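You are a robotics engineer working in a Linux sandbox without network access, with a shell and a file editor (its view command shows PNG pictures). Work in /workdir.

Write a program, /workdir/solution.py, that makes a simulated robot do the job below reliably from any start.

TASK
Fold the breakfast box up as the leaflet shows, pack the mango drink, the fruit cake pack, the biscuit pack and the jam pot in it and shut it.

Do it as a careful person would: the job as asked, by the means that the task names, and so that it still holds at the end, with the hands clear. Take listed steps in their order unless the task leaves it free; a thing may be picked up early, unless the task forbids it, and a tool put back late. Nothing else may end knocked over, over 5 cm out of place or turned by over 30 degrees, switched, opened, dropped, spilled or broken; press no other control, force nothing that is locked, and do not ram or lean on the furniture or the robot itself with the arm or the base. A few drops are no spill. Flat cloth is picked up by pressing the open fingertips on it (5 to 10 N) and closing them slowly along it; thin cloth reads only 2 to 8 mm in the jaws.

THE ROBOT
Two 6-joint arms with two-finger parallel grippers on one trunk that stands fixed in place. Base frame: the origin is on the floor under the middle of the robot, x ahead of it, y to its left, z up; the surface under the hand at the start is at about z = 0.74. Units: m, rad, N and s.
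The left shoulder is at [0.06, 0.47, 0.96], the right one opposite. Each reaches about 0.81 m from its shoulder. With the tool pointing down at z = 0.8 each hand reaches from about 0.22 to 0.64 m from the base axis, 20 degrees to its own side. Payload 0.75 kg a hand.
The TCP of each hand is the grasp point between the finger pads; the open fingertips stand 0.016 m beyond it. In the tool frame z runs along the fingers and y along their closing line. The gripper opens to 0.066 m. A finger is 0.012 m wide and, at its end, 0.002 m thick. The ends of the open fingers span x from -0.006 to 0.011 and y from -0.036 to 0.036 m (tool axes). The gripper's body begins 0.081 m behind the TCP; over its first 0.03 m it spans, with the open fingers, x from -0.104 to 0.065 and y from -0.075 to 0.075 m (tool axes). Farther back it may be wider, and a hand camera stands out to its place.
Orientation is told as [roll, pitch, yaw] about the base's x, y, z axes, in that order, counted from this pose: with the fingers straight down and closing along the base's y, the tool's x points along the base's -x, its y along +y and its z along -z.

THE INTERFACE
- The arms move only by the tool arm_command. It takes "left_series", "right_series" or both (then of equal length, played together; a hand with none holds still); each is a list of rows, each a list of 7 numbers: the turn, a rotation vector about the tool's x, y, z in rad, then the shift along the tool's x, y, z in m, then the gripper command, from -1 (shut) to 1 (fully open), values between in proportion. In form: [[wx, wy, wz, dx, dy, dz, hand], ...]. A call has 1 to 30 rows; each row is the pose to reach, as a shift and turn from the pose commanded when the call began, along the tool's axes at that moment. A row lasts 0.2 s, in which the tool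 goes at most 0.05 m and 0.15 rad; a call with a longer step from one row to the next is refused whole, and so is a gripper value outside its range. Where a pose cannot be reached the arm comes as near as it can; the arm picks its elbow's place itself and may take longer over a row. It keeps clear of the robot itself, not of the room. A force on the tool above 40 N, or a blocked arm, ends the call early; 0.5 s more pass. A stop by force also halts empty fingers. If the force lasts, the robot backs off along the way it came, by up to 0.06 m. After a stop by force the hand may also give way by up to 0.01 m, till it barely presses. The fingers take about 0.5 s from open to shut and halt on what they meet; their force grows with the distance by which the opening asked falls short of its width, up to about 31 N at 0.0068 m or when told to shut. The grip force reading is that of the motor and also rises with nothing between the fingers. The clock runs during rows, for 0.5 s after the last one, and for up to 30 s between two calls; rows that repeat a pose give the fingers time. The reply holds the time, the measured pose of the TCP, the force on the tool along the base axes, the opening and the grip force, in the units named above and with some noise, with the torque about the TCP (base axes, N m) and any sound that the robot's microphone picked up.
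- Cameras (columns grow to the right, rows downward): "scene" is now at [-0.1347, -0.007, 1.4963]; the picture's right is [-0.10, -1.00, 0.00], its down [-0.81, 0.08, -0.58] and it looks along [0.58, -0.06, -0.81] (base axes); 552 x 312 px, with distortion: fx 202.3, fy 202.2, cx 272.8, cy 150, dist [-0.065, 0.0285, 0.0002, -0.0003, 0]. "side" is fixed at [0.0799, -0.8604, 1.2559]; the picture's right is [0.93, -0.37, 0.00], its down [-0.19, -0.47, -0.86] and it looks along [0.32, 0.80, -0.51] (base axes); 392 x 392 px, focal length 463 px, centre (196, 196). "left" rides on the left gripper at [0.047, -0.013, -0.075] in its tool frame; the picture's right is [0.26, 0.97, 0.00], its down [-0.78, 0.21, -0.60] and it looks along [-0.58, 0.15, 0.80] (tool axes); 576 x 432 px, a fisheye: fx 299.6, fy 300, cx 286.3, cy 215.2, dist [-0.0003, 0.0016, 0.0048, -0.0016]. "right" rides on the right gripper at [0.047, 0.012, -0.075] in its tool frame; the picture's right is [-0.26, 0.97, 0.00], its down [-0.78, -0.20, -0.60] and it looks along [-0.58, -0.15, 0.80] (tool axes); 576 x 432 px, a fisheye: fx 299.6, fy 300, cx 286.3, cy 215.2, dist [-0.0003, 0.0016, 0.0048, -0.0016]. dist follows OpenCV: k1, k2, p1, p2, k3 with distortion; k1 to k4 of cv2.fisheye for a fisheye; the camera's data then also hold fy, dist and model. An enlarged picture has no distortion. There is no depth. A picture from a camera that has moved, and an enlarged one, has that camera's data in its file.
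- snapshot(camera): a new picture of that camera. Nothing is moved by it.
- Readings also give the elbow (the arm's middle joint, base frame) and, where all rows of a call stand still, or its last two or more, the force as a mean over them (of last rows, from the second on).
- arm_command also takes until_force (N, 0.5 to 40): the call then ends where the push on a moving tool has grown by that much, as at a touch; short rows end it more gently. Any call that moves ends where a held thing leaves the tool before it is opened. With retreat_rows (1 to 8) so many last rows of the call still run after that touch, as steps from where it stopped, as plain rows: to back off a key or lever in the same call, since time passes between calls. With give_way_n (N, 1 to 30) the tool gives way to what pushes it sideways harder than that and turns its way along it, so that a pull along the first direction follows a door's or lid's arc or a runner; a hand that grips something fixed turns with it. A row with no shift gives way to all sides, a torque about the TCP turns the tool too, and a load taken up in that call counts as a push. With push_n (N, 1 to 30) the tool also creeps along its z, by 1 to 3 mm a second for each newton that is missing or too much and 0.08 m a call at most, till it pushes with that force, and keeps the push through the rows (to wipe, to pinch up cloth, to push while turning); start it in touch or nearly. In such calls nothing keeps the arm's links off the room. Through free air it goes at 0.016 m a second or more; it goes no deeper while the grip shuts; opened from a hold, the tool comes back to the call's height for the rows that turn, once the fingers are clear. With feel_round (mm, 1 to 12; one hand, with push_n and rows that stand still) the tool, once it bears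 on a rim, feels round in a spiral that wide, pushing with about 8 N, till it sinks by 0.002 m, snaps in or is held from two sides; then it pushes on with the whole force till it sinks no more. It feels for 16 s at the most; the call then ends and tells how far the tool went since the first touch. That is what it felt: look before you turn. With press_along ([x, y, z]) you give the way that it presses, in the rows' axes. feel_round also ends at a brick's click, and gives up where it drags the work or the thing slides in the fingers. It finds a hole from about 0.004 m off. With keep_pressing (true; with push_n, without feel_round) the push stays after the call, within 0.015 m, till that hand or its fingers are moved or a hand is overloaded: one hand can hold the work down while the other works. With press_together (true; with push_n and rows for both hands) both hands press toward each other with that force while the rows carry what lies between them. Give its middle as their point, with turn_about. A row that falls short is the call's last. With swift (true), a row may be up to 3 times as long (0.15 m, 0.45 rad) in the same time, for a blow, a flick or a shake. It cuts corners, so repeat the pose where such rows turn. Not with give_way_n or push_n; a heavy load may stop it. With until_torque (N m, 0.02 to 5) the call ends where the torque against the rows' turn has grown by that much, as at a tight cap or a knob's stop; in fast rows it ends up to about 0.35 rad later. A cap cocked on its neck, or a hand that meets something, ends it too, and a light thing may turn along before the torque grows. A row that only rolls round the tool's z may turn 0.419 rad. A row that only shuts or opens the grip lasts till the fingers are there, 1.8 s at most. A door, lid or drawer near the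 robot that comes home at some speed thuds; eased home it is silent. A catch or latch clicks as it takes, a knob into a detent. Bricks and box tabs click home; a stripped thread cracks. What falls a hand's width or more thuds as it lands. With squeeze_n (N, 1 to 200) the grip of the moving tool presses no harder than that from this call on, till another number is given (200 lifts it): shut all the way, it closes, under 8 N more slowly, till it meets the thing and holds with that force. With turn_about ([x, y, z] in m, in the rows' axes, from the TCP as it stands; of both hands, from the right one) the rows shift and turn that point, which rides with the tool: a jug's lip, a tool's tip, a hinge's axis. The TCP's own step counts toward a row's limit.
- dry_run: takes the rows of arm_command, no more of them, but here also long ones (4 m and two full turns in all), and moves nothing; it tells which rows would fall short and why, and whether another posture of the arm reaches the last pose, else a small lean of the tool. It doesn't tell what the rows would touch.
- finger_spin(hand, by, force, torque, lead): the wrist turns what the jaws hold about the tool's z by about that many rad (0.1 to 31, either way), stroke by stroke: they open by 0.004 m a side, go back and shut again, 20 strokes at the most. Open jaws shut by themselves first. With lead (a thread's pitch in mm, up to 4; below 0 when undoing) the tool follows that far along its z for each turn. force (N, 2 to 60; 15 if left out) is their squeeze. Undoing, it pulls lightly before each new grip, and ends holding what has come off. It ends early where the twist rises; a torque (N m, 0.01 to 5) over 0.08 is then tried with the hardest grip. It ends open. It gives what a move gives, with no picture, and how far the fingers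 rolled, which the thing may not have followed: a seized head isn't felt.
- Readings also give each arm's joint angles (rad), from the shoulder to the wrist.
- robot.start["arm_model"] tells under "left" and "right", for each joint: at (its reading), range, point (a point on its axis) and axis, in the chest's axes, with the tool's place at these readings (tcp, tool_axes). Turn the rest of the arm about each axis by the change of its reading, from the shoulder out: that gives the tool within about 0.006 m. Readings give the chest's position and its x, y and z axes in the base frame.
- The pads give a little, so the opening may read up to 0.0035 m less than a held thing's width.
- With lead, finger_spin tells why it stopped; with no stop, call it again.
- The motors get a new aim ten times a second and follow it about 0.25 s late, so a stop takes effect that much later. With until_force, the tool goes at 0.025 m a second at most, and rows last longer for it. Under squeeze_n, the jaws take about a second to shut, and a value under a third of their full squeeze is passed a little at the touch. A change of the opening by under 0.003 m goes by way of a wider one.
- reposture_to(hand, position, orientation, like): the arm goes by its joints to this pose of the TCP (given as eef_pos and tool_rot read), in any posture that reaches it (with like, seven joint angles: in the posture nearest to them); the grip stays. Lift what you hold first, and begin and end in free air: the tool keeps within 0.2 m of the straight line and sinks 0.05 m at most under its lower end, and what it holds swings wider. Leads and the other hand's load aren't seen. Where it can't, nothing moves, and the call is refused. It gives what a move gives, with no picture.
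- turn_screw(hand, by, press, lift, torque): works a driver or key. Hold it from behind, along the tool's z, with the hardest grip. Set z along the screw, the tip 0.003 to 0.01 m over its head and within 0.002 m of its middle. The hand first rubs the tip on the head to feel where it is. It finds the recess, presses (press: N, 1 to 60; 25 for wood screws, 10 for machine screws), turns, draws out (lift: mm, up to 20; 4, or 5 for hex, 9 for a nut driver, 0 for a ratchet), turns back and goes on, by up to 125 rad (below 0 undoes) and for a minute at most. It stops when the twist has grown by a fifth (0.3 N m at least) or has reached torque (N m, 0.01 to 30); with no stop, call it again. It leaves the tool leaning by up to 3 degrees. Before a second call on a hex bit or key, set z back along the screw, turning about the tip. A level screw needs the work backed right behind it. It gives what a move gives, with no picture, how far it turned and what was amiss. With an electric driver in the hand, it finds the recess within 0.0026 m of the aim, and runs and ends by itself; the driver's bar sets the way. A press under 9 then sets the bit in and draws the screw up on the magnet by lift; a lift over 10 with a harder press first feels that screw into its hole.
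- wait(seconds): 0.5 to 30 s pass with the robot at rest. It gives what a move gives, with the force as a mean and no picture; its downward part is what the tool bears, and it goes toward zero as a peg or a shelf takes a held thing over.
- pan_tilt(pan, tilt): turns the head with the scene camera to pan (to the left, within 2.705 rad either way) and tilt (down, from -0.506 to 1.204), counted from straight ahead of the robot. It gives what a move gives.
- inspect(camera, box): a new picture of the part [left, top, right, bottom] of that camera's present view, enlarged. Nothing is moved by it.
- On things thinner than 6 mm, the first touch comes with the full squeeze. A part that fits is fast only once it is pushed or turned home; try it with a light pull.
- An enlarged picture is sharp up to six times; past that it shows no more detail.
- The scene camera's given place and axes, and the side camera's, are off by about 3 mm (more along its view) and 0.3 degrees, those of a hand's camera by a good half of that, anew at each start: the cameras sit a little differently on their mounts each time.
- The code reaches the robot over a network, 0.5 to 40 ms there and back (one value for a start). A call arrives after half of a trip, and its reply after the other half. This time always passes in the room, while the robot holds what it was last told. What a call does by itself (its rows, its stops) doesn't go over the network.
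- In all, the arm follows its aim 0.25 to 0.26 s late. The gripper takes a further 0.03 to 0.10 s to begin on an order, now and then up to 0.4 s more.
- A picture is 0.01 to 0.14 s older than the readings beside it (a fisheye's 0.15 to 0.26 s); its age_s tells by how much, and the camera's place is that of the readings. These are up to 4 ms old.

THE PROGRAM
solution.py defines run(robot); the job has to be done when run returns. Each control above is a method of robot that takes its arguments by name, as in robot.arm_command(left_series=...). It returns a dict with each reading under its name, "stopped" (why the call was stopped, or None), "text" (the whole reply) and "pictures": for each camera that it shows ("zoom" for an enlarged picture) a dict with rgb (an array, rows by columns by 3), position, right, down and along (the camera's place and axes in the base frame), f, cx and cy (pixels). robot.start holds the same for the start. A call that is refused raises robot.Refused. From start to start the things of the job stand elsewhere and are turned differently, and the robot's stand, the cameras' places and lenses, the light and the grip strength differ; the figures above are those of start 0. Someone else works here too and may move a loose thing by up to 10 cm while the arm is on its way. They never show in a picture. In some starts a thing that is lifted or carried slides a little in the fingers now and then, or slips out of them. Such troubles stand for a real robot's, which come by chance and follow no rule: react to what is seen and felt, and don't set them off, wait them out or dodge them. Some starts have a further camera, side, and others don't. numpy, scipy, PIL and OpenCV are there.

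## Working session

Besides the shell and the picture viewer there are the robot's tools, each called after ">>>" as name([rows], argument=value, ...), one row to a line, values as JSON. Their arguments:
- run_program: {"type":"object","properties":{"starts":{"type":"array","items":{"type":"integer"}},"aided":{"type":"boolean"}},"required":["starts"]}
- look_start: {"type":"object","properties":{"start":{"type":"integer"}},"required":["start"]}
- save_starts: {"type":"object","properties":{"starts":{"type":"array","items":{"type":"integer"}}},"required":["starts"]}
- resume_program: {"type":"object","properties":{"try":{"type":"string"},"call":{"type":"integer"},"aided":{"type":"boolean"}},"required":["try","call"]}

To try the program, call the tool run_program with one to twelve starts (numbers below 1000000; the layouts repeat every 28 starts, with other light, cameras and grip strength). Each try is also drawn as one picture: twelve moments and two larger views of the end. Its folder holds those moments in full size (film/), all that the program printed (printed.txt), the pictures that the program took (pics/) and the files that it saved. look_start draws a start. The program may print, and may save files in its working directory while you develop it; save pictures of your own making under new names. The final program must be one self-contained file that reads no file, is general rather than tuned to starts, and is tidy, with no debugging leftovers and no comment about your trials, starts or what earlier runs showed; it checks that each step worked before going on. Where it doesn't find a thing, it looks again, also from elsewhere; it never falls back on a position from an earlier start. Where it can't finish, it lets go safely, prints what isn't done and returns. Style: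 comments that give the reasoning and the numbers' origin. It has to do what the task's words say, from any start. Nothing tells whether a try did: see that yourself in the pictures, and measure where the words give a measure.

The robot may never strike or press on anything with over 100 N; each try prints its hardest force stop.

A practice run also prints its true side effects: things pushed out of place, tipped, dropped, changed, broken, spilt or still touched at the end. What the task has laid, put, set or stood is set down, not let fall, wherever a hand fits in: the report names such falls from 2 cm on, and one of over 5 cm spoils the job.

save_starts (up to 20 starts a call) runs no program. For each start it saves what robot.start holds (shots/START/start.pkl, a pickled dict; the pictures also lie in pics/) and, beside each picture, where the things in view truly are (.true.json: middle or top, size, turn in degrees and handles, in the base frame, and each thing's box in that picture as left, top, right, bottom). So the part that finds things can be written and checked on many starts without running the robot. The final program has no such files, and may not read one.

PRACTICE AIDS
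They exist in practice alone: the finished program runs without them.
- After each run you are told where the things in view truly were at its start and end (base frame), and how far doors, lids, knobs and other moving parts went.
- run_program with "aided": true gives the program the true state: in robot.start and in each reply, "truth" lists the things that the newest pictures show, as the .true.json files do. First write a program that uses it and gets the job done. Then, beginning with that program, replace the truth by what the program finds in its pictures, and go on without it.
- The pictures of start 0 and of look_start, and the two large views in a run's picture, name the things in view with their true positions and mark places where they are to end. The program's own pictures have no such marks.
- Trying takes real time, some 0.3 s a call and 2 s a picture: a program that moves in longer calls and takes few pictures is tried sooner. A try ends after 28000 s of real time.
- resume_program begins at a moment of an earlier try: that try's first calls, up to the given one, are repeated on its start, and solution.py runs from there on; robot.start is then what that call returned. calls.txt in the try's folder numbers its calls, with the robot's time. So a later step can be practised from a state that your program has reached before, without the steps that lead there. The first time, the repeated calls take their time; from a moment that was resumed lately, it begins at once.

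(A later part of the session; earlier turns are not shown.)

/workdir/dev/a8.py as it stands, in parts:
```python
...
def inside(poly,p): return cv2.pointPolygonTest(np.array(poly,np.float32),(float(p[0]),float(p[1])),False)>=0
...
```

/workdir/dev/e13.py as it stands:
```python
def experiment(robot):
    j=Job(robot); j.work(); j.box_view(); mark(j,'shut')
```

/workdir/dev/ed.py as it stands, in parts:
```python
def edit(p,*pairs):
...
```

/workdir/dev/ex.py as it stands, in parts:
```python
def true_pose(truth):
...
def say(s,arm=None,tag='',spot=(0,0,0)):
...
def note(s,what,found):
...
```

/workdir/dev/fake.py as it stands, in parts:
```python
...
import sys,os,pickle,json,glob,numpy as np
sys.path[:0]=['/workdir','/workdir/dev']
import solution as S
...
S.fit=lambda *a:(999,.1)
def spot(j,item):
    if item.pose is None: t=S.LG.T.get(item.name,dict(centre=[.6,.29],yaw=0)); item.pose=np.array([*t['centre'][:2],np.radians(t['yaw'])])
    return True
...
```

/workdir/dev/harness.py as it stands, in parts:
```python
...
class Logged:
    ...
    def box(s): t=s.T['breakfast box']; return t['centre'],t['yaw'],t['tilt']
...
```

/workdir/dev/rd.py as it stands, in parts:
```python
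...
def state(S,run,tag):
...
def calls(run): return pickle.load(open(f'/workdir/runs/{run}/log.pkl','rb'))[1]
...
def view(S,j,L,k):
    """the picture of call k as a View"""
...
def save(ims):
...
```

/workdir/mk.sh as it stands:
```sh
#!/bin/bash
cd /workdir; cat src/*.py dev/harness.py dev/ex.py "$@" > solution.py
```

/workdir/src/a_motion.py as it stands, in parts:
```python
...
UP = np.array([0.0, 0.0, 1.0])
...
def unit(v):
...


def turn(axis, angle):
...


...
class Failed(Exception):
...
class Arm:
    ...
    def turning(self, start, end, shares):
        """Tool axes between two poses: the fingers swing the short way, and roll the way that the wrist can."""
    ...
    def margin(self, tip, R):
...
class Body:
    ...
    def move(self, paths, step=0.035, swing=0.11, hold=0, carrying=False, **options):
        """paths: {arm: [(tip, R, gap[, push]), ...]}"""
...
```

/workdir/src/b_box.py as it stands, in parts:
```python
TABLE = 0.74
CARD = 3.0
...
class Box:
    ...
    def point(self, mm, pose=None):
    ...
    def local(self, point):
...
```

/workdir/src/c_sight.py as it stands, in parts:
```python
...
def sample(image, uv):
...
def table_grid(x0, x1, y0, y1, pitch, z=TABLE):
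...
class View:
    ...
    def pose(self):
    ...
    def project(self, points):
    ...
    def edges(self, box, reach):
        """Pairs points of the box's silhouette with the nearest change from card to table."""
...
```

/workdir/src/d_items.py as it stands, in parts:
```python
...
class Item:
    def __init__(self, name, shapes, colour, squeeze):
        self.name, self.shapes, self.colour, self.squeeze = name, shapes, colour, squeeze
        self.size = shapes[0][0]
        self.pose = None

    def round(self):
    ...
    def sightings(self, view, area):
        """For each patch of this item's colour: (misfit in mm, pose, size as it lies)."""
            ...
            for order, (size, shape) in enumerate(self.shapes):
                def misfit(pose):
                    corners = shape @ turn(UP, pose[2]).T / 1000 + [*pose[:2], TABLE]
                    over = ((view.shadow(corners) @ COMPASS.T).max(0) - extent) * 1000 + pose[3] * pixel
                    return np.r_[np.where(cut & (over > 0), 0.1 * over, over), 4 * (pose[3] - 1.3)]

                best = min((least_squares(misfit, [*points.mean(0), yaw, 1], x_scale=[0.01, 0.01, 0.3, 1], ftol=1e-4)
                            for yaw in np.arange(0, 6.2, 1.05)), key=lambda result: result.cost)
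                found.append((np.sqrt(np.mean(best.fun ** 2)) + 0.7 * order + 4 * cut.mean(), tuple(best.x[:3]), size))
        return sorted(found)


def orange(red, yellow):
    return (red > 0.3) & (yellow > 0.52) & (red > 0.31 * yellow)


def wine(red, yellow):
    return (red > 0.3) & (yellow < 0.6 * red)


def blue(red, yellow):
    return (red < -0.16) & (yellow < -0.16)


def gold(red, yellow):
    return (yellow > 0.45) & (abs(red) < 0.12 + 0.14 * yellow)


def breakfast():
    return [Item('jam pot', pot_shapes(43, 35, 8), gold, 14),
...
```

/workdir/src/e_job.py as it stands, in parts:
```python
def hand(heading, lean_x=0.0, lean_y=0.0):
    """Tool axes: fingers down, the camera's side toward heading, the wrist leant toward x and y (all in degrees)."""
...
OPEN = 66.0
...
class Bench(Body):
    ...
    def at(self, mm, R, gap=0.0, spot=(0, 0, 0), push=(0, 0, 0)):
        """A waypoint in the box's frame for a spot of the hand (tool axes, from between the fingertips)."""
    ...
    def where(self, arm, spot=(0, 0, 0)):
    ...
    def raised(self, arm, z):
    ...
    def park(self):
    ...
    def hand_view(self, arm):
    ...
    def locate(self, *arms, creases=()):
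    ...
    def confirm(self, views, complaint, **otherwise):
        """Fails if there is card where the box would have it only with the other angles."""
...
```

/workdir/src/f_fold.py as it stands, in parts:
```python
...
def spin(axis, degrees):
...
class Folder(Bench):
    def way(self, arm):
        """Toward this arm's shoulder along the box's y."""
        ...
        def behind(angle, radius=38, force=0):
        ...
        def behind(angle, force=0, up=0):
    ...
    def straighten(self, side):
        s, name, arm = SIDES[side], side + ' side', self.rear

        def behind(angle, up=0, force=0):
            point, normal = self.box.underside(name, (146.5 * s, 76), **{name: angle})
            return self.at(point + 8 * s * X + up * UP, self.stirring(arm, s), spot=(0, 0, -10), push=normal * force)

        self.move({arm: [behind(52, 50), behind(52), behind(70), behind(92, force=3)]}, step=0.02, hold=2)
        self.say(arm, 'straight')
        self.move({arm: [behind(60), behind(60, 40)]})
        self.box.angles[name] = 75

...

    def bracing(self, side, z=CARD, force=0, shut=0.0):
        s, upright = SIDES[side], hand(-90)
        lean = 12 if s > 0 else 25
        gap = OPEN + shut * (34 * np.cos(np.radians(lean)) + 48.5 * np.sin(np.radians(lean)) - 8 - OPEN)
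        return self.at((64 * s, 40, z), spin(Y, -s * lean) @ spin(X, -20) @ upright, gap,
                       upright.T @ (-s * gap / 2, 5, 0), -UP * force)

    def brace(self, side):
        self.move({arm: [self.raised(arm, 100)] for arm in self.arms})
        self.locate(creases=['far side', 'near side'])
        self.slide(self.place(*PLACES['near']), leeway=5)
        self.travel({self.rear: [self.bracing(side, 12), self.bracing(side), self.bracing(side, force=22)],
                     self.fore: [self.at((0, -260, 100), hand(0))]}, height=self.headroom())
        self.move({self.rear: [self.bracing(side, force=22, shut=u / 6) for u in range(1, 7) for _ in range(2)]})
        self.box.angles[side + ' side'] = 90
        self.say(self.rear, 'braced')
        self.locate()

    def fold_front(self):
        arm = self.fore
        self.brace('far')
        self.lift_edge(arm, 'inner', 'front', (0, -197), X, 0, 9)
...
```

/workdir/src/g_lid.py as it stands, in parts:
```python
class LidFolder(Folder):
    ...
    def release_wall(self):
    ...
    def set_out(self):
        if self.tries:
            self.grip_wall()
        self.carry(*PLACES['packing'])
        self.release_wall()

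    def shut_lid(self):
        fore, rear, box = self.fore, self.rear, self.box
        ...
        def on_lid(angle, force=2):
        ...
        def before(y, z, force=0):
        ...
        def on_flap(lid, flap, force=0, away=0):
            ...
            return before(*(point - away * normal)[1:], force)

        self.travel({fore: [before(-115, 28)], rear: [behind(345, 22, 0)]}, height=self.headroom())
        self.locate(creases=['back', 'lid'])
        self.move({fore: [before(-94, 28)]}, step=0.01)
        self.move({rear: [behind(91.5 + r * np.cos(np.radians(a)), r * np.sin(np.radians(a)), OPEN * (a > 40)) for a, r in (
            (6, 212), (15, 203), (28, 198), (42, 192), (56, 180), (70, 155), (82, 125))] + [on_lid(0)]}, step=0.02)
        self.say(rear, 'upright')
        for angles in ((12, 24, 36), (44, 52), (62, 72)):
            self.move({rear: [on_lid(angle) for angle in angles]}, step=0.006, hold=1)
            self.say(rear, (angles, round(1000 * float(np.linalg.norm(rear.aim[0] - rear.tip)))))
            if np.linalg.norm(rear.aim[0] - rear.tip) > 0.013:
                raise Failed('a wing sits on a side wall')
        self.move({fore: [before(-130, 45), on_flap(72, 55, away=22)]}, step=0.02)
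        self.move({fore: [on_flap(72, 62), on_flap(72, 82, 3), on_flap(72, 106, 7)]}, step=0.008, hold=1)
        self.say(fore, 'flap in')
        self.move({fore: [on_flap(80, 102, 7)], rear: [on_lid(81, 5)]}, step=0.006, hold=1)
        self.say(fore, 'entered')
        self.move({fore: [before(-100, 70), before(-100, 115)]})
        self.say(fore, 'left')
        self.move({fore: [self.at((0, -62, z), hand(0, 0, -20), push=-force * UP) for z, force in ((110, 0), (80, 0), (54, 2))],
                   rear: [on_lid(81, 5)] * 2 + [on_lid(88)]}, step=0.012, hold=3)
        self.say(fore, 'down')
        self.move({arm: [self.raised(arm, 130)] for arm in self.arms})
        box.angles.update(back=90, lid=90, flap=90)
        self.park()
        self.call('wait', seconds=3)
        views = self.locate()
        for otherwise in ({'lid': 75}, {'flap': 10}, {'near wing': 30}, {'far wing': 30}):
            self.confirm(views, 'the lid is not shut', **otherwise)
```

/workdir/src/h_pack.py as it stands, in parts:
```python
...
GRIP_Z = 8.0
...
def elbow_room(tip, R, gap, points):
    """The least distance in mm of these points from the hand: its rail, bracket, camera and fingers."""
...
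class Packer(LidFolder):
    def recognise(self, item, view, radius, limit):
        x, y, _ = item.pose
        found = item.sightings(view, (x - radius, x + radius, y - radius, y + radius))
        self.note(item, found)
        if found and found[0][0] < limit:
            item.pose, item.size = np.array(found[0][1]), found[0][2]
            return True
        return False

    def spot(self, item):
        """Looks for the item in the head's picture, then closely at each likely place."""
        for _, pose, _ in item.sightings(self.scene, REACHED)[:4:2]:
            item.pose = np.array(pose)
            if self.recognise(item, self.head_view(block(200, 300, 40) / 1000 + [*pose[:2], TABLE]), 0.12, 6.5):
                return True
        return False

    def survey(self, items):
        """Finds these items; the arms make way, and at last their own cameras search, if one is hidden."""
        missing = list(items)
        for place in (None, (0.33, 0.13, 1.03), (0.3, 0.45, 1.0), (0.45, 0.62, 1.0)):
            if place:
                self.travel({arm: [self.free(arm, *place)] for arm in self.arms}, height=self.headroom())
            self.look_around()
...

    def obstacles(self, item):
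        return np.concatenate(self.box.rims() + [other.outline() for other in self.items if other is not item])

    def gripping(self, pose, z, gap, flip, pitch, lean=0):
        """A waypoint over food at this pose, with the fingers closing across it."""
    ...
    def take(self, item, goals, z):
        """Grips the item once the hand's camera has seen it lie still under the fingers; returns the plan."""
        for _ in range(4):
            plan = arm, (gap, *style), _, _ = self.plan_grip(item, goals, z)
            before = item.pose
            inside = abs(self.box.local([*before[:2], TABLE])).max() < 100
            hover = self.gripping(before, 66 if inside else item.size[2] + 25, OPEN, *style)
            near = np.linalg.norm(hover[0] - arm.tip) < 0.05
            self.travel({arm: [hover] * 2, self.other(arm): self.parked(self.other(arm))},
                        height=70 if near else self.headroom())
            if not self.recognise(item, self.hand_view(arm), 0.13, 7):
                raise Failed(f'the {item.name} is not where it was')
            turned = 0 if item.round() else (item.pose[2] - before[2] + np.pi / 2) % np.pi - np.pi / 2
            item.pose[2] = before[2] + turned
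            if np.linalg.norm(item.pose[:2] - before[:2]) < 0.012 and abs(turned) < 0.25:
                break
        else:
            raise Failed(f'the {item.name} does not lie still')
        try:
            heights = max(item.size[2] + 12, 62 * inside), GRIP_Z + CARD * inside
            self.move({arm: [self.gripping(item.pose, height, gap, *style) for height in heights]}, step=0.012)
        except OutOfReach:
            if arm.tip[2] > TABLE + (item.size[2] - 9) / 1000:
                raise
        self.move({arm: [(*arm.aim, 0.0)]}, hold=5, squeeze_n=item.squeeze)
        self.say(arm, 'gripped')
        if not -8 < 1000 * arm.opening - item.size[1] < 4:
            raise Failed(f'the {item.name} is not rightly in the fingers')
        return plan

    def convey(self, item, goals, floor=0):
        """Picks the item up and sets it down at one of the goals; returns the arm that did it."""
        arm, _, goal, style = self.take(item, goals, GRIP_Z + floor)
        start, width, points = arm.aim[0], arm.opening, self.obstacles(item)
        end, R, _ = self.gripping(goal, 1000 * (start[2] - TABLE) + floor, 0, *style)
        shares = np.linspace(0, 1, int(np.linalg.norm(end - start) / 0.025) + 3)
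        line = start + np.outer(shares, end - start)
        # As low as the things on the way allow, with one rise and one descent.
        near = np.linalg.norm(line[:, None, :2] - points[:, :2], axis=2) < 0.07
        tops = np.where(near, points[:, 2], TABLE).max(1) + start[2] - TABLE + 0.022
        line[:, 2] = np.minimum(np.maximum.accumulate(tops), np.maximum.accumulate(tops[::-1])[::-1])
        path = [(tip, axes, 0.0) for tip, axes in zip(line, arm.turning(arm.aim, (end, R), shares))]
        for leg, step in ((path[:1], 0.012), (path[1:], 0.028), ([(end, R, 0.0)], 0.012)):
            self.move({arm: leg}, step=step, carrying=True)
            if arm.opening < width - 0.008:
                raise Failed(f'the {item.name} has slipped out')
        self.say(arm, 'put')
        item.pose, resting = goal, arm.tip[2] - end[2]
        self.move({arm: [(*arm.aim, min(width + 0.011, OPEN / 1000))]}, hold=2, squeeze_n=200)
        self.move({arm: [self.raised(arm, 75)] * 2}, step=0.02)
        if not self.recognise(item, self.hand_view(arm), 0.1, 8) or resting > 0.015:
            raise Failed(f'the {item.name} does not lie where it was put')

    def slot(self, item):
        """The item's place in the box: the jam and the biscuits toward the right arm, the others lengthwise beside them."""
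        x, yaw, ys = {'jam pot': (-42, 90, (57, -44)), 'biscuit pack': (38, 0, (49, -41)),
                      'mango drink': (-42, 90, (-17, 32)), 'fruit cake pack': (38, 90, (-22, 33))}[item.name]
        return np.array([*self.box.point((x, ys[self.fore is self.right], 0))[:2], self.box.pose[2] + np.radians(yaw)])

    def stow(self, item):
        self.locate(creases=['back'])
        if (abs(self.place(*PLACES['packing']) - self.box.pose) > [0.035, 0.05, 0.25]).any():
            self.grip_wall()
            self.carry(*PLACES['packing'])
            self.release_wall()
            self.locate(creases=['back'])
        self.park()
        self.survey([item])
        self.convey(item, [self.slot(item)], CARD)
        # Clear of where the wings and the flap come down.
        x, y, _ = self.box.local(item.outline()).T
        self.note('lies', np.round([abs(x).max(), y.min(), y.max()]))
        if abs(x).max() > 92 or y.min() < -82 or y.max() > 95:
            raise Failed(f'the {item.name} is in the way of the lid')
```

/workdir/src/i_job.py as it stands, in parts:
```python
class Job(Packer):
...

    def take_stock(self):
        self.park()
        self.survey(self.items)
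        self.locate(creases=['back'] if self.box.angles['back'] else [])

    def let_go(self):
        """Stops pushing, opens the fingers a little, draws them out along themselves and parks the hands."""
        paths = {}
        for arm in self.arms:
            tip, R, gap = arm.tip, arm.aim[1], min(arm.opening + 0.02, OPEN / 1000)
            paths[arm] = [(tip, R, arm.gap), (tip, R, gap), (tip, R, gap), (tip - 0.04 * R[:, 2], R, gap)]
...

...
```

View /workdir/pics/g.png

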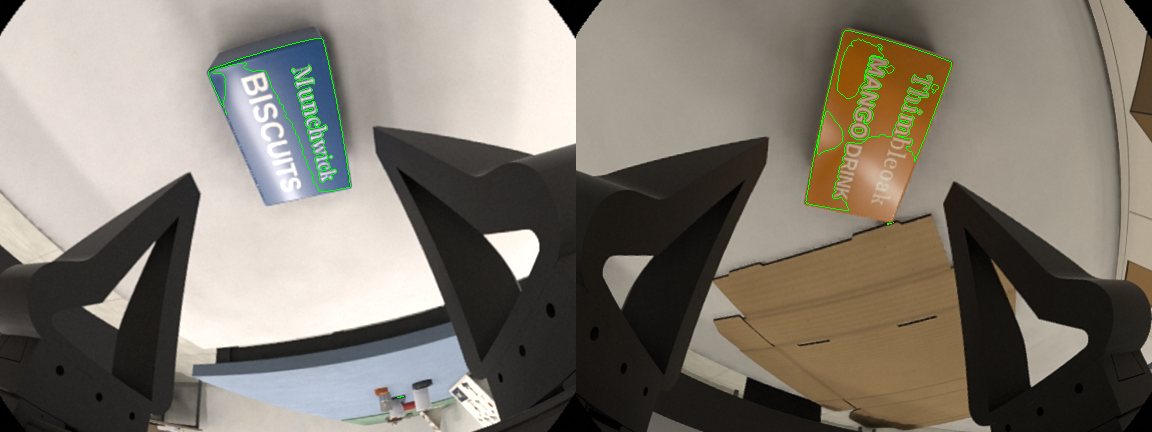

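```bash
cd /workdir && cat > dev/items_set.py <<'E'
"""collects (view,item index,truth pose,kind) from aided runs"""
import sys,glob,os; sys.path.insert(0,'/workdir/dev'); from rd import *
out=[]
for d in sorted(glob.glob('/workdir/runs/05[23]*')):
    run=os.path.basename(d); S=mod(run); L=calls(run); j=state(S,run,'calibrate1')
    off=j.box.pose[:2]-S.true_pose(L[22][2]['truth'])[:2] if L[22][2].get('truth') else np.zeros(2)
    for k,(n,a,r,_) in enumerate(L,1):
        if k<24 or n not in('snapshot','inspect'): continue
        (cam,pic),=r['pictures'].items()
        if cam=='scene': continue
        T={t['name']:t for t in r.get('truth',[])}
        for i,it in enumerate(j.items):
            t=T.get(it.name)
            if not t: continue
            c=np.array(t['centre']); last=next(e[2] for e in L[k-1::-1] if 'left_eef_pos' in e[2])
            if cam=='zoom':
                if L[k-2][0] not in('snapshot','inspect'): continue
                v=S.View(pic,j.mounts['scene']); uv=v.project(c[None])[0]
                if np.abs(uv/v.shape[::-1]-.5).max()>.1: continue
            elif np.linalg.norm(np.array(last[cam+'_eef_pos'])[:2]-c[:2])>.04: continue
            out.append(dict(run=run,k=k,cam=cam,pic=pic,mount=j.mounts['scene' if cam=='zoom' else cam],offset=None if cam=='zoom' else getattr(j,cam).offset,last={q:w for q,w in last.items() if q not in('pictures','truth')},i=i,c=c[:2]+off,yaw=t['yaw']))
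pickle.dump(out,open('/tmp/items.pkl','wb')); print(len(out))
E
python3 dev/items_set.py
cat > dev/items_eval.py <<'E'
import sys; sys.path.insert(0,'/workdir/dev'); from rd import *
S=mod(None); D=pickle.load(open('/tmp/items.pkl','rb')); R=[]
for e in D:
    arm=None
    if e['cam']!='zoom': arm=S.Arm(e['cam'],e['last']); arm.offset=e['offset']
    v=S.View(e['pic'],e['mount'],arm); it=S.breakfast()[e['i']]; x,y=e['c']
    f=it.sightings(v,(x-.12,x+.12,y-.12,y+.12))
    if not f: print('none',e['run'],e['k']); continue
    c,p,size=f[0]; d=np.linalg.norm(np.subtract(p[:2],e['c']))*1000; a=0 if e['i']==0 else abs((np.degrees(p[2])-e['yaw']+90)%180-90)
    R.append((e['cam']=='zoom',e['i'],c,d,a))
    if c>5.5 or d>9 or a>4 or size!=it.shapes[0][0]: print(e['run'],e['k'],e['cam'],it.name,round(c,1),round(d),round(a),size)
R=np.array(R)
for z in (1,0):
    for i in range(4):
        m=R[(R[:,0]==z)&(R[:,1]==i)][:,2:]; print(z,i,len(m),'mean',m.mean(0),'max',m.max(0))
E
time python3 dev/items_eval.py
```

```text
Traceback (most recent call last):
  File "/workdir/dev/items_set.py", line 5, in <module>
    run=os.path.basename(d); S=mod(run); L=calls(run); j=state(S,run,'calibrate1')
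                                                         ~~~~~^^^^^^^^^^^^^^^^^^^^
  File "/workdir/dev/rd.py", line 7, in state
    d,T,n=pickle.load(open(f'/workdir/runs/{run}/{tag}.pkl','rb')); j=S.Job.__new__(S.Job); j.__dict__.update(d); return j
                      ~~~~^^^^^^^^^^^^^^^^^^^^^^^^^^^^^^^^^^^^^^^
FileNotFoundError: [Errno 2] No such file or directory: '/workdir/runs/052_start12/calibrate1.pkl'
Traceback (most recent call last):
  File "/workdir/dev/items_eval.py", line 2, in <module>
    S=mod(None); D=pickle.load(open('/tmp/items.pkl','rb')); R=[]
                               ~~~~^^^^^^^^^^^^^^^^^^^^^^^
FileNotFoundError: [Errno 2] No such file or directory: '/tmp/items.pkl'

real	0m0.494s
user	0m0.643s
sys	0m0.041s
```

```bash
cd /workdir && sed -i "s/runs\/05\[23\]\*/runs\/05[3-9]*/" dev/items_set.py && python3 dev/items_set.py && time python3 dev/items_eval.py
```

```text
196
053_start15 245 zoom mango drink 6.6 5 12 (84, 46, 33)
053_start15 283 zoom mango drink 6.0 4 12 (84, 46, 33)
053_start21 33 right biscuit pack 6.8 13 6 (75, 45, 26)
053_start21 46 left mango drink 7.0 4 7 (84, 46, 33)
053_start21 62 left mango drink 6.9 4 7 (84, 46, 33)
053_start9 281 right biscuit pack 9.5 11 5 (75, 45, 26)
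053_start9 293 right biscuit pack 6.3 7 2 (75, 45, 26)
1 0 25 mean [1.6 4.1 0. ] max [1.7 6.6 0. ]
1 1 26 mean [2.8 3.5 0.6] max [5.1 6.8 4. ]
1 2 25 mean [3.2 3.6 1.3] max [ 6.6  4.9 12. ]
1 3 25 mean [2.3 3.3 0.4] max [2.8 5.2 1. ]
0 0 26 mean [2.  2.7 0. ] max [3.3 7.5 0. ]
0 1 22 mean [3.7 4.8 1.2] max [ 9.5 12.6  5.6]
0 2 23 mean [3.6 3.4 1.2] max [7.  6.5 6.8]
0 3 24 mean [3.1 2.5 0.7] max [4.4 6.5 1.9]
real	0m25.779s
user	0m25.620s
sys	0m0.368s
```

```bash
cd /workdir && cat > /tmp/e.py <<'E'
import sys; sys.path.insert(0,'dev'); from ed import edit
edit('src/d_items.py',("""                    return np.r_[np.where(cut & (over > 0), 0.1 * over, over), 4 * (pose[3] - 1.3)]
""","""                    unseen = 2 * np.sqrt(np.log1p((np.where(cut, 0.1, 1) * over / 2) ** 2))
                    return np.r_[np.where(over > 0, unseen, over), 4 * (pose[3] - 1.3)]
"""),("0.7 * order + 4 * cut.mean()","0.7 * order + 3 * cut.mean()"))
E
python3 /tmp/e.py; ./mk.sh dev/e13.py; sed -i 's/c>5.5/c>3.3/' dev/items_eval.py; python3 dev/items_eval.py
cat > /tmp/a.py <<'E'
import sys; sys.path.insert(0,'/workdir/dev'); from rd import *
import cv2
S=mod(None); D=pickle.load(open('/tmp/items.pkl','rb')); ims=[]
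for e in D:
    if (e['run'],e['k']) not in (('053_start15',245),('053_start21',33)): continue
    arm=None
    if e['cam']!='zoom': arm=S.Arm(e['cam'],e['last']); arm.offset=e['offset']
    v=S.View(e['pic'],e['mount'],arm); it=S.breakfast()[e['i']]
    im=np.ascontiguousarray(np.asarray(v.picture['rgb'])[...,::-1])
    m=(it.colour(v.red,v.yellow)&(v.rgb.max(0)>.2)).astype(np.uint8)
    cv2.drawContours(im,cv2.findContours(m,cv2.RETR_LIST,cv2.CHAIN_APPROX_NONE)[0],-1,(0,255,0),1)
    ims.append(cv2.resize(im,(int(im.shape[1]*400/im.shape[0]),400)))
save(ims)
E
python3 /tmp/a.py
```

```text
053_start12 27 zoom biscuit pack 2.4 3 8 (75, 45, 26)
053_start12 28 zoom mango drink 2.4 2 8 (84, 46, 33)
053_start12 42 right biscuit pack 2.4 2 8 (75, 45, 26)
053_start12 52 left mango drink 2.5 1 8 (84, 46, 33)
053_start15 270 right biscuit pack 3.2 8 21 (75, 45, 26)
053_start2 27 zoom biscuit pack 2.3 4 8 (75, 45, 26)
053_start2 28 zoom mango drink 3.0 4 15 (84, 46, 33)
053_start2 283 zoom biscuit pack 2.3 3 8 (75, 45, 26)
053_start2 284 zoom mango drink 3.0 4 15 (84, 46, 33)
053_start2 306 zoom biscuit pack 2.3 2 7 (75, 45, 26)
053_start2 322 zoom mango drink 2.9 4 15 (84, 46, 33)
053_start2 324 left mango drink 2.3 1 5 (84, 46, 33)
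053_start21 27 zoom biscuit pack 3.1 1 20 (75, 45, 26)
053_start21 28 zoom mango drink 3.5 3 1 (84, 33, 46)
053_start21 29 zoom fruit cake pack 2.4 3 6 (80, 50, 32)
053_start21 33 right biscuit pack 2.9 19 21 (75, 45, 26)
053_start21 35 right biscuit pack 2.1 8 4 (75, 45, 26)
053_start21 46 left mango drink 3.0 4 25 (84, 46, 33)
053_start21 58 zoom mango drink 3.5 3 1 (84, 33, 46)
053_start21 59 zoom fruit cake pack 2.3 3 6 (80, 50, 32)
053_start21 62 left mango drink 2.9 4 24 (84, 46, 33)
053_start21 282 zoom fruit cake pack 2.3 3 6 (80, 50, 32)
053_start21 331 zoom fruit cake pack 2.3 3 6 (80, 50, 32)
053_start21 333 left fruit cake pack 2.5 4 5 (80, 50, 32)
053_start27 28 zoom mango drink 3.3 9 2 (84, 33, 46)
053_start27 32 left mango drink 3.3 2 12 (84, 46, 33)
053_start6 27 zoom biscuit pack 2.4 2 5 (75, 45, 26)
053_start6 242 zoom biscuit pack 2.4 2 5 (75, 45, 26)
053_start6 263 zoom biscuit pack 2.4 2 5 (75, 45, 26)
053_start6 266 right biscuit pack 2.3 3 5 (75, 45, 26)
053_start6 291 left mango drink 3.2 6 14 (84, 46, 33)
053_start9 27 zoom biscuit pack 2.4 2 5 (75, 45, 26)
053_start9 255 zoom biscuit pack 2.4 2 5 (75, 45, 26)
053_start9 278 zoom biscuit pack 2.4 1 5 (75, 45, 26)
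053_start9 281 right biscuit pack 3.2 6 16 (75, 45, 26)
053_start9 290 zoom biscuit pack 2.4 2 5 (75, 45, 26)
053_start9 293 right biscuit pack 3.1 5 18 (75, 45, 26)
1 0 25 mean [1.5 4.1 0. ] max [1.7 6.6 0. ]
1 1 26 mean [2.3 2.7 3.6] max [ 3.1  4.5 19.9]
1 2 25 mean [2.7 3.6 3.2] max [ 3.5  8.8 14.9]
1 3 25 mean [2.1 2.7 1.8] max [2.4 4.9 6. ]
0 0 26 mean [1.7 2.5 0. ] max [2.5 7.5 0. ]
0 1 22 mean [2.5 5.5 4.9] max [ 3.2 19.2 21. ]
0 2 23 mean [2.5 3.3 4.8] max [ 3.3  6.6 24.7]
0 3 24 mean [2.4 3.  1.1] max [3.1 8.5 5.2]
```

View /workdir/pics/g.png

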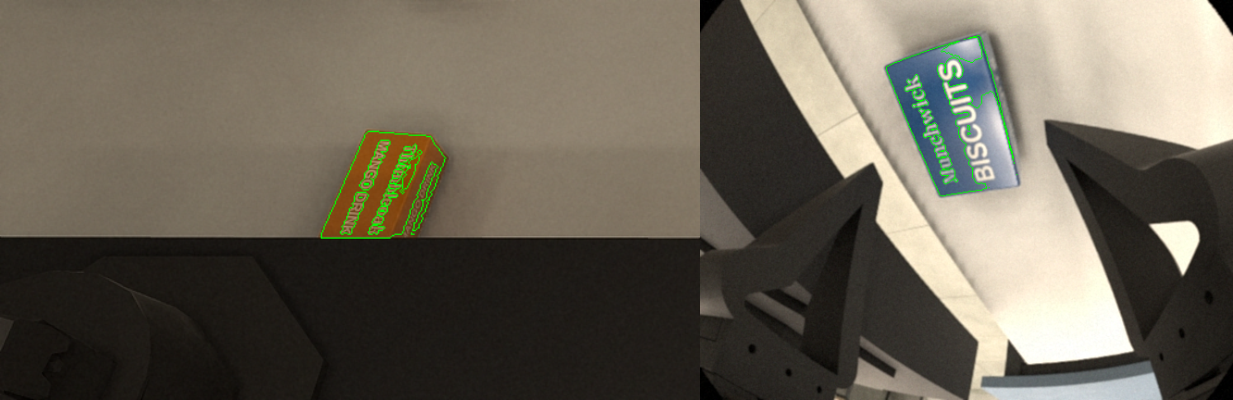

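```bash
cd /workdir && cp keep/src_053/d_items.py src/d_items.py && cat > /tmp/e.py <<'E'
import sys; sys.path.insert(0,'dev'); from ed import edit
edit('src/d_items.py',("""        return sorted(found)
""","""        return sorted(found)

    def sharpen(self, view):
        \"\"\"Glare can take a part off a pack's coloured patch, so its top is then laid on the picture's edges.\"\"\"
        length, width, height = self.size
        play, best = 15, (0, self.pose)
        grid = table_grid(-length / 2 - play - 2, length / 2 + play + 2.5, -width / 2 - play - 2, width / 2 + play + 2.5, 1, 0)
        for yaw in self.pose[2] + np.radians(np.arange(-14, 14.5)):
            points = grid @ turn(UP, yaw).T / 1000 + [*self.pose[:2], TABLE + height / 1000]
            flat = np.log(sample(np.dstack(view.rgb), view.project(points)) + 0.1)
            score = 0
            for axis, across, along in ((0, width, length), (1, length, width)):
                change = cv2.blur(np.gradient(flat, axis=axis), (along - 6, 2)[::1 - 2 * axis], anchor=(0, 0))
                edge = np.moveaxis(np.sqrt(np.linalg.norm(change, axis=2)), axis, 0)[2:, 5:6 + 2 * play]
                score = score + np.moveaxis(edge[:2 * play + 1] + edge[across:across + 2 * play + 1], 0, axis)
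            _, top, _, (i, j) = cv2.minMaxLoc(score)
            if top > best[0]:
                best = top, np.r_[self.pose[:2] + (turn(UP, yaw) @ (i - play, j - play, 0))[:2] / 1000, yaw]
        self.pose = best[1]
"""))
edit('dev/items_eval.py',("c,p,size=f[0];","c,p,size=f[0]; it.pose=np.array(p); it.size=size\n    if not it.round(): it.sharpen(v); p=it.pose\n   "),("c>3.3 or d>9","c>5.5 or d>7"))
E
python3 /tmp/e.py; ./mk.sh dev/e13.py; python3 dev/items_eval.py
```

```text
053_start0 309 left mango drink 3.0 13 14 (84, 46, 33)
053_start12 63 left fruit cake pack 3.5 9 11 (80, 50, 32)
053_start12 345 left fruit cake pack 2.9 21 10 (80, 50, 32)
053_start15 28 zoom mango drink 3.9 8 3 (84, 46, 33)
053_start15 245 zoom mango drink 6.6 9 1 (84, 46, 33)
053_start15 283 zoom mango drink 6.0 9 1 (84, 46, 33)
053_start15 312 left fruit cake pack 4.0 8 0 (80, 50, 32)
053_start21 33 right biscuit pack 6.8 7 1 (75, 45, 26)
053_start21 35 right biscuit pack 2.8 16 14 (75, 45, 26)
053_start21 43 right biscuit pack 1.8 7 1 (75, 45, 26)
053_start21 46 left mango drink 7.0 6 0 (84, 46, 33)
053_start21 57 zoom biscuit pack 2.7 9 1 (75, 45, 26)
053_start21 62 left mango drink 6.9 6 0 (84, 46, 33)
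053_start21 280 zoom biscuit pack 2.8 9 1 (75, 45, 26)
053_start21 289 right jam pot 1.7 7 0 (43, 43, 35)
053_start21 302 zoom biscuit pack 2.8 9 1 (75, 45, 26)
053_start21 304 right biscuit pack 2.0 9 1 (75, 45, 26)
053_start27 301 left fruit cake pack 4.4 13 14 (80, 50, 32)
053_start27 311 left fruit cake pack 3.5 11 1 (80, 50, 32)
053_start6 33 left fruit cake pack 3.7 14 13 (80, 50, 32)
053_start6 281 left mango drink 4.4 22 10 (84, 46, 33)
053_start6 320 left fruit cake pack 2.3 16 1 (80, 50, 32)
053_start9 281 right biscuit pack 9.5 30 9 (75, 45, 26)
053_start9 293 right biscuit pack 6.3 1 0 (75, 45, 26)
053_start9 308 left mango drink 3.5 18 6 (84, 46, 33)
053_start9 331 left fruit cake pack 3.9 10 2 (80, 50, 32)
1 0 25 mean [1.6 4.1 0. ] max [1.7 6.6 0. ]
1 1 26 mean [2.8 5.1 0.5] max [5.1 8.8 1.4]
1 2 25 mean [3.2 5.3 0.5] max [6.6 9.3 3. ]
1 3 25 mean [2.3 5.  0.5] max [2.8 5.8 1.3]
0 0 26 mean [2.  2.7 0. ] max [3.3 7.5 0. ]
0 1 22 mean [3.7 4.9 1.6] max [ 9.5 30.1 14. ]
0 2 23 mean [3.6 4.5 1.8] max [ 7.  21.6 13.9]
0 3 24 mean [3.1 5.8 2.6] max [ 4.4 21.  13.7]
```

```bash
cd /workdir && cp keep/src_053/d_items.py src/d_items.py && cat > /tmp/e.py <<'E'
import sys; sys.path.insert(0,'dev'); from ed import edit
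edit('dev/items_eval.py',("\n    if not it.round(): it.sharpen(v); p=it.pose",""))
edit('src/d_items.py',("        self.pose = None\n","        self.pose, self.misfit = None, np.inf\n"))
edit('src/h_pack.py',
(("    def recognise(","    def spot("),'''    def recognise(self, item, view, radius, limit):
        x, y, _ = item.pose
        found = item.sightings(view, (x - radius, x + radius, y - radius, y + radius))
        self.note(item, found)
        if found and found[0][0] < limit:
            item.misfit, item.pose, item.size = found[0][0], np.array(found[0][1]), found[0][2]
            return True
        return False

    def lies_still(self, item, arm):
        """Whether the hand's camera finds the item about where it was thought to be."""
        misfit, pose, size = item.misfit, item.pose, item.size
        if not self.recognise(item, self.hand_view(arm), 0.13, 12):
            raise Failed(f'the {item.name} is not under the hand')
        turned = 0 if item.round() else (item.pose[2] - pose[2] + np.pi / 2) % np.pi - np.pi / 2
        item.pose[2] = pose[2] + turned
        still = np.linalg.norm(item.pose[:2] - pose[:2]) < 0.016 and abs(turned) < 0.25
        # Glare on the wrapper takes a part off the coloured patch; the earlier estimate is then the better one.
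        if still and item.misfit > max(5, misfit):
            item.misfit, item.pose, item.size = misfit, pose, size
        return still

'''),("0.12, 6.5)","0.12, 7.5)"),
(("            before = item.pose\n","            near = np"),'''            inside = self.inside(item)
            hover = self.gripping(item.pose, 66 if inside else item.size[2] + 25, OPEN, *style)
'''),
(("            if not self.recognise(item, self.hand_view(arm), 0.13, 7)","                break\n"),"            if self.lies_still(item, arm):\n"),
("    def obstacles(",'''    def inside(self, item):
        return abs(self.box.local([*item.pose[:2], TABLE])).max() < 90

    def obstacles('''),
(("    def convey(","    def slot("),'''    def headway(self, item, tip, R, points):
        """The least height of the fingertips that takes the item over these points, even if it slides down to them."""
        length, width, height = np.divide(item.size, 1000)
        points = points[np.linalg.norm((points - tip)[:, :2], axis=1) < 0.2]
        across = unit(R[:, 1] * [1, 1, 0])
        under = (abs((points - tip) @ np.c_[np.cross(UP, across), across]) < [length / 2 + 0.02, width / 2 + 0.015]).all(1)
        z = points[under, 2].max(initial=TABLE) + height + 0.008
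        while elbow_room([*tip[:2], z], R, width, points) < 6:
            z += 0.01
        return z

    def route(self, arm, item, end, R, detour=()):
        """Waypoints that carry the item to above end: as low as the things on the way allow, with one rise and one descent."""
        corners, points, poses = [arm.aim[0], *detour, end], self.obstacles(item), []
        for a, b in zip(corners, corners[1:]):
            shares = np.linspace(0, 1, int(np.linalg.norm(b - a) / 0.025) + 4)
            axes = [R] * len(shares) if poses else arm.turning(arm.aim, (b, R), shares)
            poses += zip(a + np.outer(shares, b - a), axes)
        z = np.pad([self.headway(item, *pose, points) for pose in poses], 1, 'edge')
        z = np.minimum(np.maximum.accumulate(z)[2:], np.maximum.accumulate(z[::-1])[:1:-1])
        return [(np.array([*tip[:2], height]), axes, 0.0) for (tip, axes), height in zip(poses, z)]

    def convey(self, item, goals, floor=0):
        """Picks the item up and sets it down at one of the goals, on a floor so many mm over the table."""
        arm, _, goal, style = self.take(item, goals, GRIP_Z + floor)
        width = arm.opening
        end, R, _ = self.gripping(goal, 1000 * (arm.aim[0][2] - TABLE) + floor - CARD * self.inside(item), 0, *style)
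        path = self.route(arm, item, end, R)
        # Round the far edge of the open lid rather than over it: what slips then lies on the table, and has not far to fall.
        if floor and self.box.local(arm.tip)[1] > 340:
            detour = self.route(arm, item, end, R, self.box.point([(-148, 350, 0), (-148, 170, 0)]))
            if min(arm.margin(tip, axes) for tip, axes, _ in detour) > 0.01:
                path = detour
        self.note('route', (len(path), round(max(p[0][2] for p in path) - TABLE, 3)))
        for leg, step in ((path[:1], 0.012), (path[1:], 0.028), ([(end, R, 0.0)], 0.012)):
            self.move({arm: leg}, step=step, carrying=True)
            if arm.opening < width - 0.008:
                raise Failed(f'the {item.name} has slipped out')
        self.say(arm, 'put')
        item.pose, item.misfit, short = goal, 0, arm.tip[2] - end[2]
        self.move({arm: [(*arm.aim, min(width + 0.011, OPEN / 1000))]}, hold=2, squeeze_n=200)
        self.move({arm: [self.raised(arm, 75)] * 2}, step=0.02)
        self.lies_still(item, arm)
        if short > 0.02:
            raise Failed(f'the {item.name} has not come down')

'''),
(("        self.park()\n        self.survey([item])","        x, y, _ = self.box.local"),'''        self.park()
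        self.survey([item])
        self.convey(item, [self.slot(item)], CARD)
        self.locate(creases=['back'])
        # Clear of where the wings and the flap come down.
'''),
("""            self.release_wall()
            self.locate(creases=['back'])
""","""            self.release_wall()
            self.take_stock()
"""),
("    def stow(","""    def take_stock(self):
        self.park()
        self.survey(self.items)
        self.locate(creases=['back'] if self.box.angles['back'] else [])

    def stow("""))
edit('src/i_job.py',(("    def take_stock","    def let_go"),""))
edit('src/f_fold.py',("self.move({arm: [behind(60), behind(60, 40)]})","self.move({arm: [behind(72, 12), behind(60, 45)]}, step=0.015)"),
("def bracing(self, side, z=CARD, force=0, shut=0.0):","def bracing(self, side, z=CARD, force=0, shut=0.0, out=0):"),
("(64 * s, 40, z)","((64 + out) * s, 40, z)"),
("[self.bracing(side, 12), self.bracing(side), self.bracing(side, force=22)],","[self.bracing(side, 8, out=12), self.bracing(side, 8), self.bracing(side), self.bracing(side, force=22)],"),
("""        self.say(self.rear, 'braced')
        self.locate()
""","""        self.say(self.rear, 'braced')
        self.locate(creases=[side + ' side'])
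        self.note('side', self.box.angles[side + ' side'])
        if self.box.angles[side + ' side'] < 78:
            raise Failed('the far side does not stand upright')
"""))
edit('src/g_lid.py',
("(62, 72)):","(61, 68)):"),
(("        self.move({fore: [before(-130, 45)","        self.move({fore: [before(-100, 70)"),'''        self.move({fore: [before(-135, 45), on_flap(68, 25, away=15)]}, step=0.02)
        self.move({fore: [on_flap(68, *state) for state in ((42, 0), (62, 0), (84, 3), (108, 7))]}, step=0.009, hold=1)
        self.say(fore, 'flap in')
        self.move({fore: [on_flap(80, 102, 7)], rear: [on_lid(81, 5)]}, step=0.006, hold=1)
        self.say(fore, 'entered')
        if self.where(fore)[2] > 64:
            raise Failed('the flap sits on the front wall')
'''),
("""        self.move({arm: [self.raised(arm, 130)] for arm in self.arms})
""","""        self.move({arm: [self.raised(arm, 130)] for arm in self.arms})
"""),
(("        views = self.locate()\n",None),'''        # From the head a lid that has sprung up is seen edge on, so both hands look as well.
        self.move({arm: [self.at((0, 200 * self.way(arm), 110), hand(-90 * self.way(arm)) @ spin(UP, 110))] for arm in self.arms}, hold=2)
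        views = self.locate(*self.arms)
        for otherwise in ({'lid': 50, 'back': 50}, {'lid': 75}, {'flap': 10}, {'near wing': 30}, {'far wing': 30}):
            self.confirm(views, 'the lid is not shut', **otherwise)
'''))
E
python3 /tmp/e.py; ./mk.sh dev/e13.py; CL=6 python3 dev/fake.py 6 | tail -20; grep -E "route|Error|Trying" /tmp/fake_start6/dev.txt; cat dev/fake.py
```

```text
6 | sim time | 535.7 | lines | 375
    send:218<roll_front:961<attempt:1393 hands -5 rrail/lcam
    send:218<roll_front:963<attempt:1393 hands -2 rrail/lcam
   route (8, np.float64(0.043))
   route (17, np.float64(0.098))
   route (18, np.float64(0.089))
   route (33, np.float64(0.137))
   route (32, np.float64(0.144))
"""fake.py start [run call]: runs solution.py against a robot that simply goes where it is told (reach / step checks only)."""
import sys,os,pickle,json,glob,numpy as np
sys.path[:0]=['/workdir','/workdir/dev']
import solution as S
from scipy.spatial.transform import Rotation as Rot
n=int(sys.argv[1])
from clear import check,report
class Fake:
    class Refused(Exception): pass
    def __init__(s):
        st=pickle.load(open(f'/workdir/shots/{n%28}/start.pkl','rb')); s.pics=st['pictures']
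        T={}
        for f in glob.glob(f'/workdir/shots/{n%28}/pics/*.true.json'):
            t=json.load(open(f))
            for x in (t if isinstance(t,list) else t['things']): T[x['name']]=x
        st['truth']=list(T.values()); s.cmd={a:S.Arm(a,st).cmd for a in('left','right')}
        if len(sys.argv)>3:
            _,log=pickle.load(open(f'/workdir/runs/{sys.argv[2]}/log.pkl','rb')); e=log[int(sys.argv[3])-1]; st=dict(e[2]); s.cmd={a:x['cmd'] for a,x in zip(('left','right'),e[3])}
        s.start=st; s.r=dict(st); s.r['pictures']={}; s.n=0
    def fake(s,j):
        s.cmd={a.name:a.cmd for a in j.arms}; s.r=dict(j.reply)
    def put(s,a,p,R):
        s.cmd[a]=(p,R); s.r[a+'_eef_pos']=list(p); s.r[a+'_tool_rot']=list(Rot.from_matrix(R@S.DOWN).as_euler('xyz'))
    def arm_command(s,**k):
        P={a:[(*s.cmd[a],s.r[a+'_finger_gap'])] for a in s.cmd}
        for a in('left','right'):
            rows=k.get(a+'_series')
            if rows is None: continue
            assert len(rows)<=30; last=np.zeros(7); p,R=s.cmd[a]
            for r in map(np.array,rows):
                if np.linalg.norm(r[3:6]-last[3:6])>.05 or np.linalg.norm(S.rotvec(S.rotmat(last[:3]).T@S.rotmat(r[:3])))>.15: raise s.Refused(f'step {last} {r}')
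                last=r
            P[a]=[(p+R@r[3:6],R@S.rotmat(r[:3]),(r[6]+1)*.033) for r in map(np.array,rows)]
            s.put(a,p+R@r[3:6],R@S.rotmat(r[:3])); s.sq=k.get('squeeze_n',getattr(s,'sq',200)); s.r[a+'_finger_gap']=max((r[6]+1)*.033,{14:.044,5:.044,4.5:.049,200:0}[s.sq]); T=len(rows)*.2+.5
        check(P)
        s.r['time_s']=round(s.r['time_s']+T,1); s.r['heard']='click'; return dict(s.r)
    def reposture_to(s,hand,position,orientation,like=None):
        s.put(hand,np.array(position),Rot.from_euler('xyz',orientation).as_matrix()@S.DOWN); return dict(s.r)
    def snapshot(s,camera): return dict(pictures={camera:s.pics[camera]})
    def inspect(s,camera,box): return dict(pictures={'zoom':s.pics[camera]})
    def wait(s,**k): return dict(s.r)
    pan_tilt=wait
sb=S.search_box
def search(box,*a):
    L=sys._getframe(1).f_locals
    if 'stroke' in L: box.pose[:]+=.8*L['stroke']; return .9
    return sb(box,*a) if sys._getframe(1).f_code.co_name=='find_blank' else .9
S.search_box=search
S.STIFF=S.STIFF*1e9; S.Arm.lead=lambda s,q:0*q
S.fit=lambda *a:(999,.1)
def spot(j,item):
    if item.pose is None: t=S.LG.T.get(item.name,dict(centre=[.6,.29],yaw=0)); item.pose=np.array([*t['centre'][:2],np.radians(t['yaw'])])
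    return True
S.View.bare=lambda *a:0; S.View.doubt=lambda *a:np.zeros(2); S.Folder.expect_card=lambda *a:None; S.Packer.spot=spot; S.Packer.recognise=lambda *a:True
f=Fake(); d=f'/tmp/fake_start{n}'; os.makedirs(d,exist_ok=True); os.chdir(d); S.run(f)
t=open('dev.txt').read().splitlines()
bad=[l for l in t if 'cannot' in l or 'Error' in l or 'Refused' in l or l.startswith('  File')]
print(n,'sim time',f.r['time_s'],'lines',len(t),*[b[-200:] for b in bad],sep=' | ')
report(float(os.environ.get('CL',12)))
```

```bash
cd /workdir && cat > /tmp/e.py <<'E'
import sys; sys.path.insert(0,'dev'); from ed import edit
edit('src/g_lid.py',("self.at((0, 200 * self.way(arm), 110), hand(-90 * self.way(arm)) @ spin(UP, 110))","self.at((0, 260 * self.way(arm), 90), hand(90 * self.way(arm)))"))
edit('src/h_pack.py',("self.note('route', (len(path), round(max(p[0][2] for p in path) - TABLE, 3)))","self.note('route', [tuple(self.box.local(p[0]).round().astype(int).tolist()) for p in path[::3]])"))
E
python3 /tmp/e.py; ./mk.sh dev/e13.py; CL=6 python3 dev/fake.py 6 | tail -20; grep -E "route|plan|Error|Trying" /tmp/fake_start6/dev.txt; cat dev/clear.py
```

```text
6 | sim time | 533.0 | lines | 374
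    send:218<roll_front:961<attempt:1393 hands -5 rrail/lcam
    send:218<roll_front:963<attempt:1393 hands -2 rrail/lcam
   plan (12.0, 'left', (66.0, 180, 0, 0), (180, 0))
   route [(-105, 325, 43), (-111, 370, 43), (-118, 415, 40)]
   plan (7.1, 'right', (66.0, 330, 0, 0), (180, 0))
   route [(6, -389, 43), (-3, -324, 43), (-12, -260, 43), (-21, -195, 43), (-30, -130, 98), (-39, -66, 98)]
   plan (2.1, 'right', (66.0, 180, 0, 10), (180, 0))
   route [(95, -410, 34), (85, -345, 34), (75, -280, 34), (65, -215, 34), (55, -150, 89), (45, -84, 89)]
   plan (3.6, 'left', (66.0, 180, -10, 0), (0, -10))
   route [(27, 478, 41), (-21, 443, 73), (-68, 408, 73), (-116, 373, 73), (-148, 350, 73), (-148, 296, 81), (-148, 242, 91), (-148, 188, 91), (-136, 155, 137), (-101, 109, 128), (-66, 63, 93)]
   plan (6.7, 'left', (66.0, 180, 0, 0), (0, 0))
   route [(-125, 450, 40), (-135, 407, 40), (-145, 364, 40), (-148, 332, 60), (-148, 278, 90), (-148, 224, 90), (-148, 170, 90), (-117, 147, 144), (-70, 113, 127), (-24, 79, 91), (22, 44, 91)]
"""clearances (mm) of the hands in a dry run, by calling line"""
import sys,numpy as np,itertools,solution as S
def boxes(a,gap):
    c=-13 if a=='left' else 13; g=gap*500
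    B={'rail':(-35,35,-75,75,-111,-81),'bracket':(-104,-30,-25,25,-125,-75),'cam':(29,65,c-20,c+20,-95,-60),'wrist':(-30,30,-40,40,-220,-111)}
    for k,(z0,z1,w,t) in enumerate(((0,16,6,4),(-25,0,11,11),(-50,-25,16,19),(-81,-50,20,28))):
        B[f'f{k}+']=(2-w,2+w,g,g+t,z0,z1); B[f'f{k}-']=(2-w,2+w,-g-t,-g,z0,z1)
    return list(B),np.array(list(B.values()),float).reshape(-1,3,2)/1000
U=np.array([u for u in itertools.product(np.linspace(0,1,5),repeat=3) if sum(x in(0,1) for x in u)>=2])
worst={}; arms={}
def note(kind,d,what):
    f=sys._getframe(); L=[]
    while f:
        if f.f_code.co_filename.endswith('solution.py') and f.f_code.co_name not in('g','call','move','run'): L.append(f"{f.f_code.co_name}:{f.f_lineno}" if f.f_code.co_name!='experiment' else '')
        f=f.f_back
    k=('<'.join(L[:3]),kind)
    if d<worst.get(k,(1e9,))[0]: worst[k]=(d,what)
def check(P):
    for i in range(max(map(len,P.values()))):
        H={}
        for a,L in P.items():
            p,R,g=L[min(i,len(L)-1)]; N,B=boxes(a,g); pts=(B[:,None,:,0]+U*(B[:,None,:,1]-B[:,None,:,0]))@R.T+p; H[a]=N,B,p,R,pts
            if len(L)>1:
                A=arms.setdefault(a,S.Arm(a,{a+'_eef_pos':p,a+'_tool_rot':[0,0,0],a+'_contact_force':0,a+'_finger_gap':0})); q=A.ik(p,R); m=np.minimum(q-S.Q_LOW,S.Q_HIGH-q); note('reach',m.min()*250,f'q{m.argmin()+1}={q[m.argmin()]:.2f}')
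                d=np.maximum(pts[...,0]-.185,pts[...,2]-.833).min(1); note('plate',d.min()*1000-12,a[0]+N[d.argmin()])
                d=np.maximum(np.maximum(.61+.15*(pts[...,2]-.74)-pts[...,0],pts[...,2]-1.0),abs(pts[...,1])-.24).min(1); note('leaflet',d.min()*1000,a[0]+N[d.argmin()])
                d=pts[:4,:,2].min(1)-.74; note('table',d.min()*1000,a[0]+N[d.argmin()])
        for a,b in (('left','right'),('right','left')):
            N,B,p,R,_=H[a]; q=((H[b][4]-p)@R)[:,:,None]; e=np.maximum(B[:,:,0]-q,q-B[:,:,1]); d=(np.linalg.norm(np.maximum(e,0),axis=-1)+np.minimum(e.max(-1),0)).min(1)
            j,k=np.unravel_index(d.argmin(),d.shape); note('hands',d.min()*1000,f'{b[0]}{H[b][0][j]}/{a[0]}{N[k]}')
def report(lim):
    for (w,kind),(d,what) in worst.items():
        if d<lim: print('   ',w,kind,round(d),what)
LOW=[]
_check=check
def check(P):
    _check(P)
    f=sys._getframe(); L=[]
    while f: L.append(f.f_code.co_name); f=f.f_back
    if {'pack','slide','make_room','calibrate'}&set(L): return
    for a,Ls in P.items():
        for p,R,g in Ls:
            N,B=boxes(a,g); pts=((B[:,None,:,0]+U*(B[:,None,:,1]-B[:,None,:,0]))@R.T+p).reshape(-1,3); pts=pts[pts[:,2]<.74+.043]
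            if len(pts): LOW.append((pts[:,1].min(),pts[:,1].max(),[n for n in L if n not in('check','arm_command','g','call','send','move','travel')][0]))
_report=report
def report(lim):
    _report(lim)
    import os
    if os.environ.get('LOW'):
        for n in dict.fromkeys(l[2] for l in LOW): print('    low',n,round(min(l[0] for l in LOW if l[2]==n),3),round(max(l[1] for l in LOW if l[2]==n),3))
```

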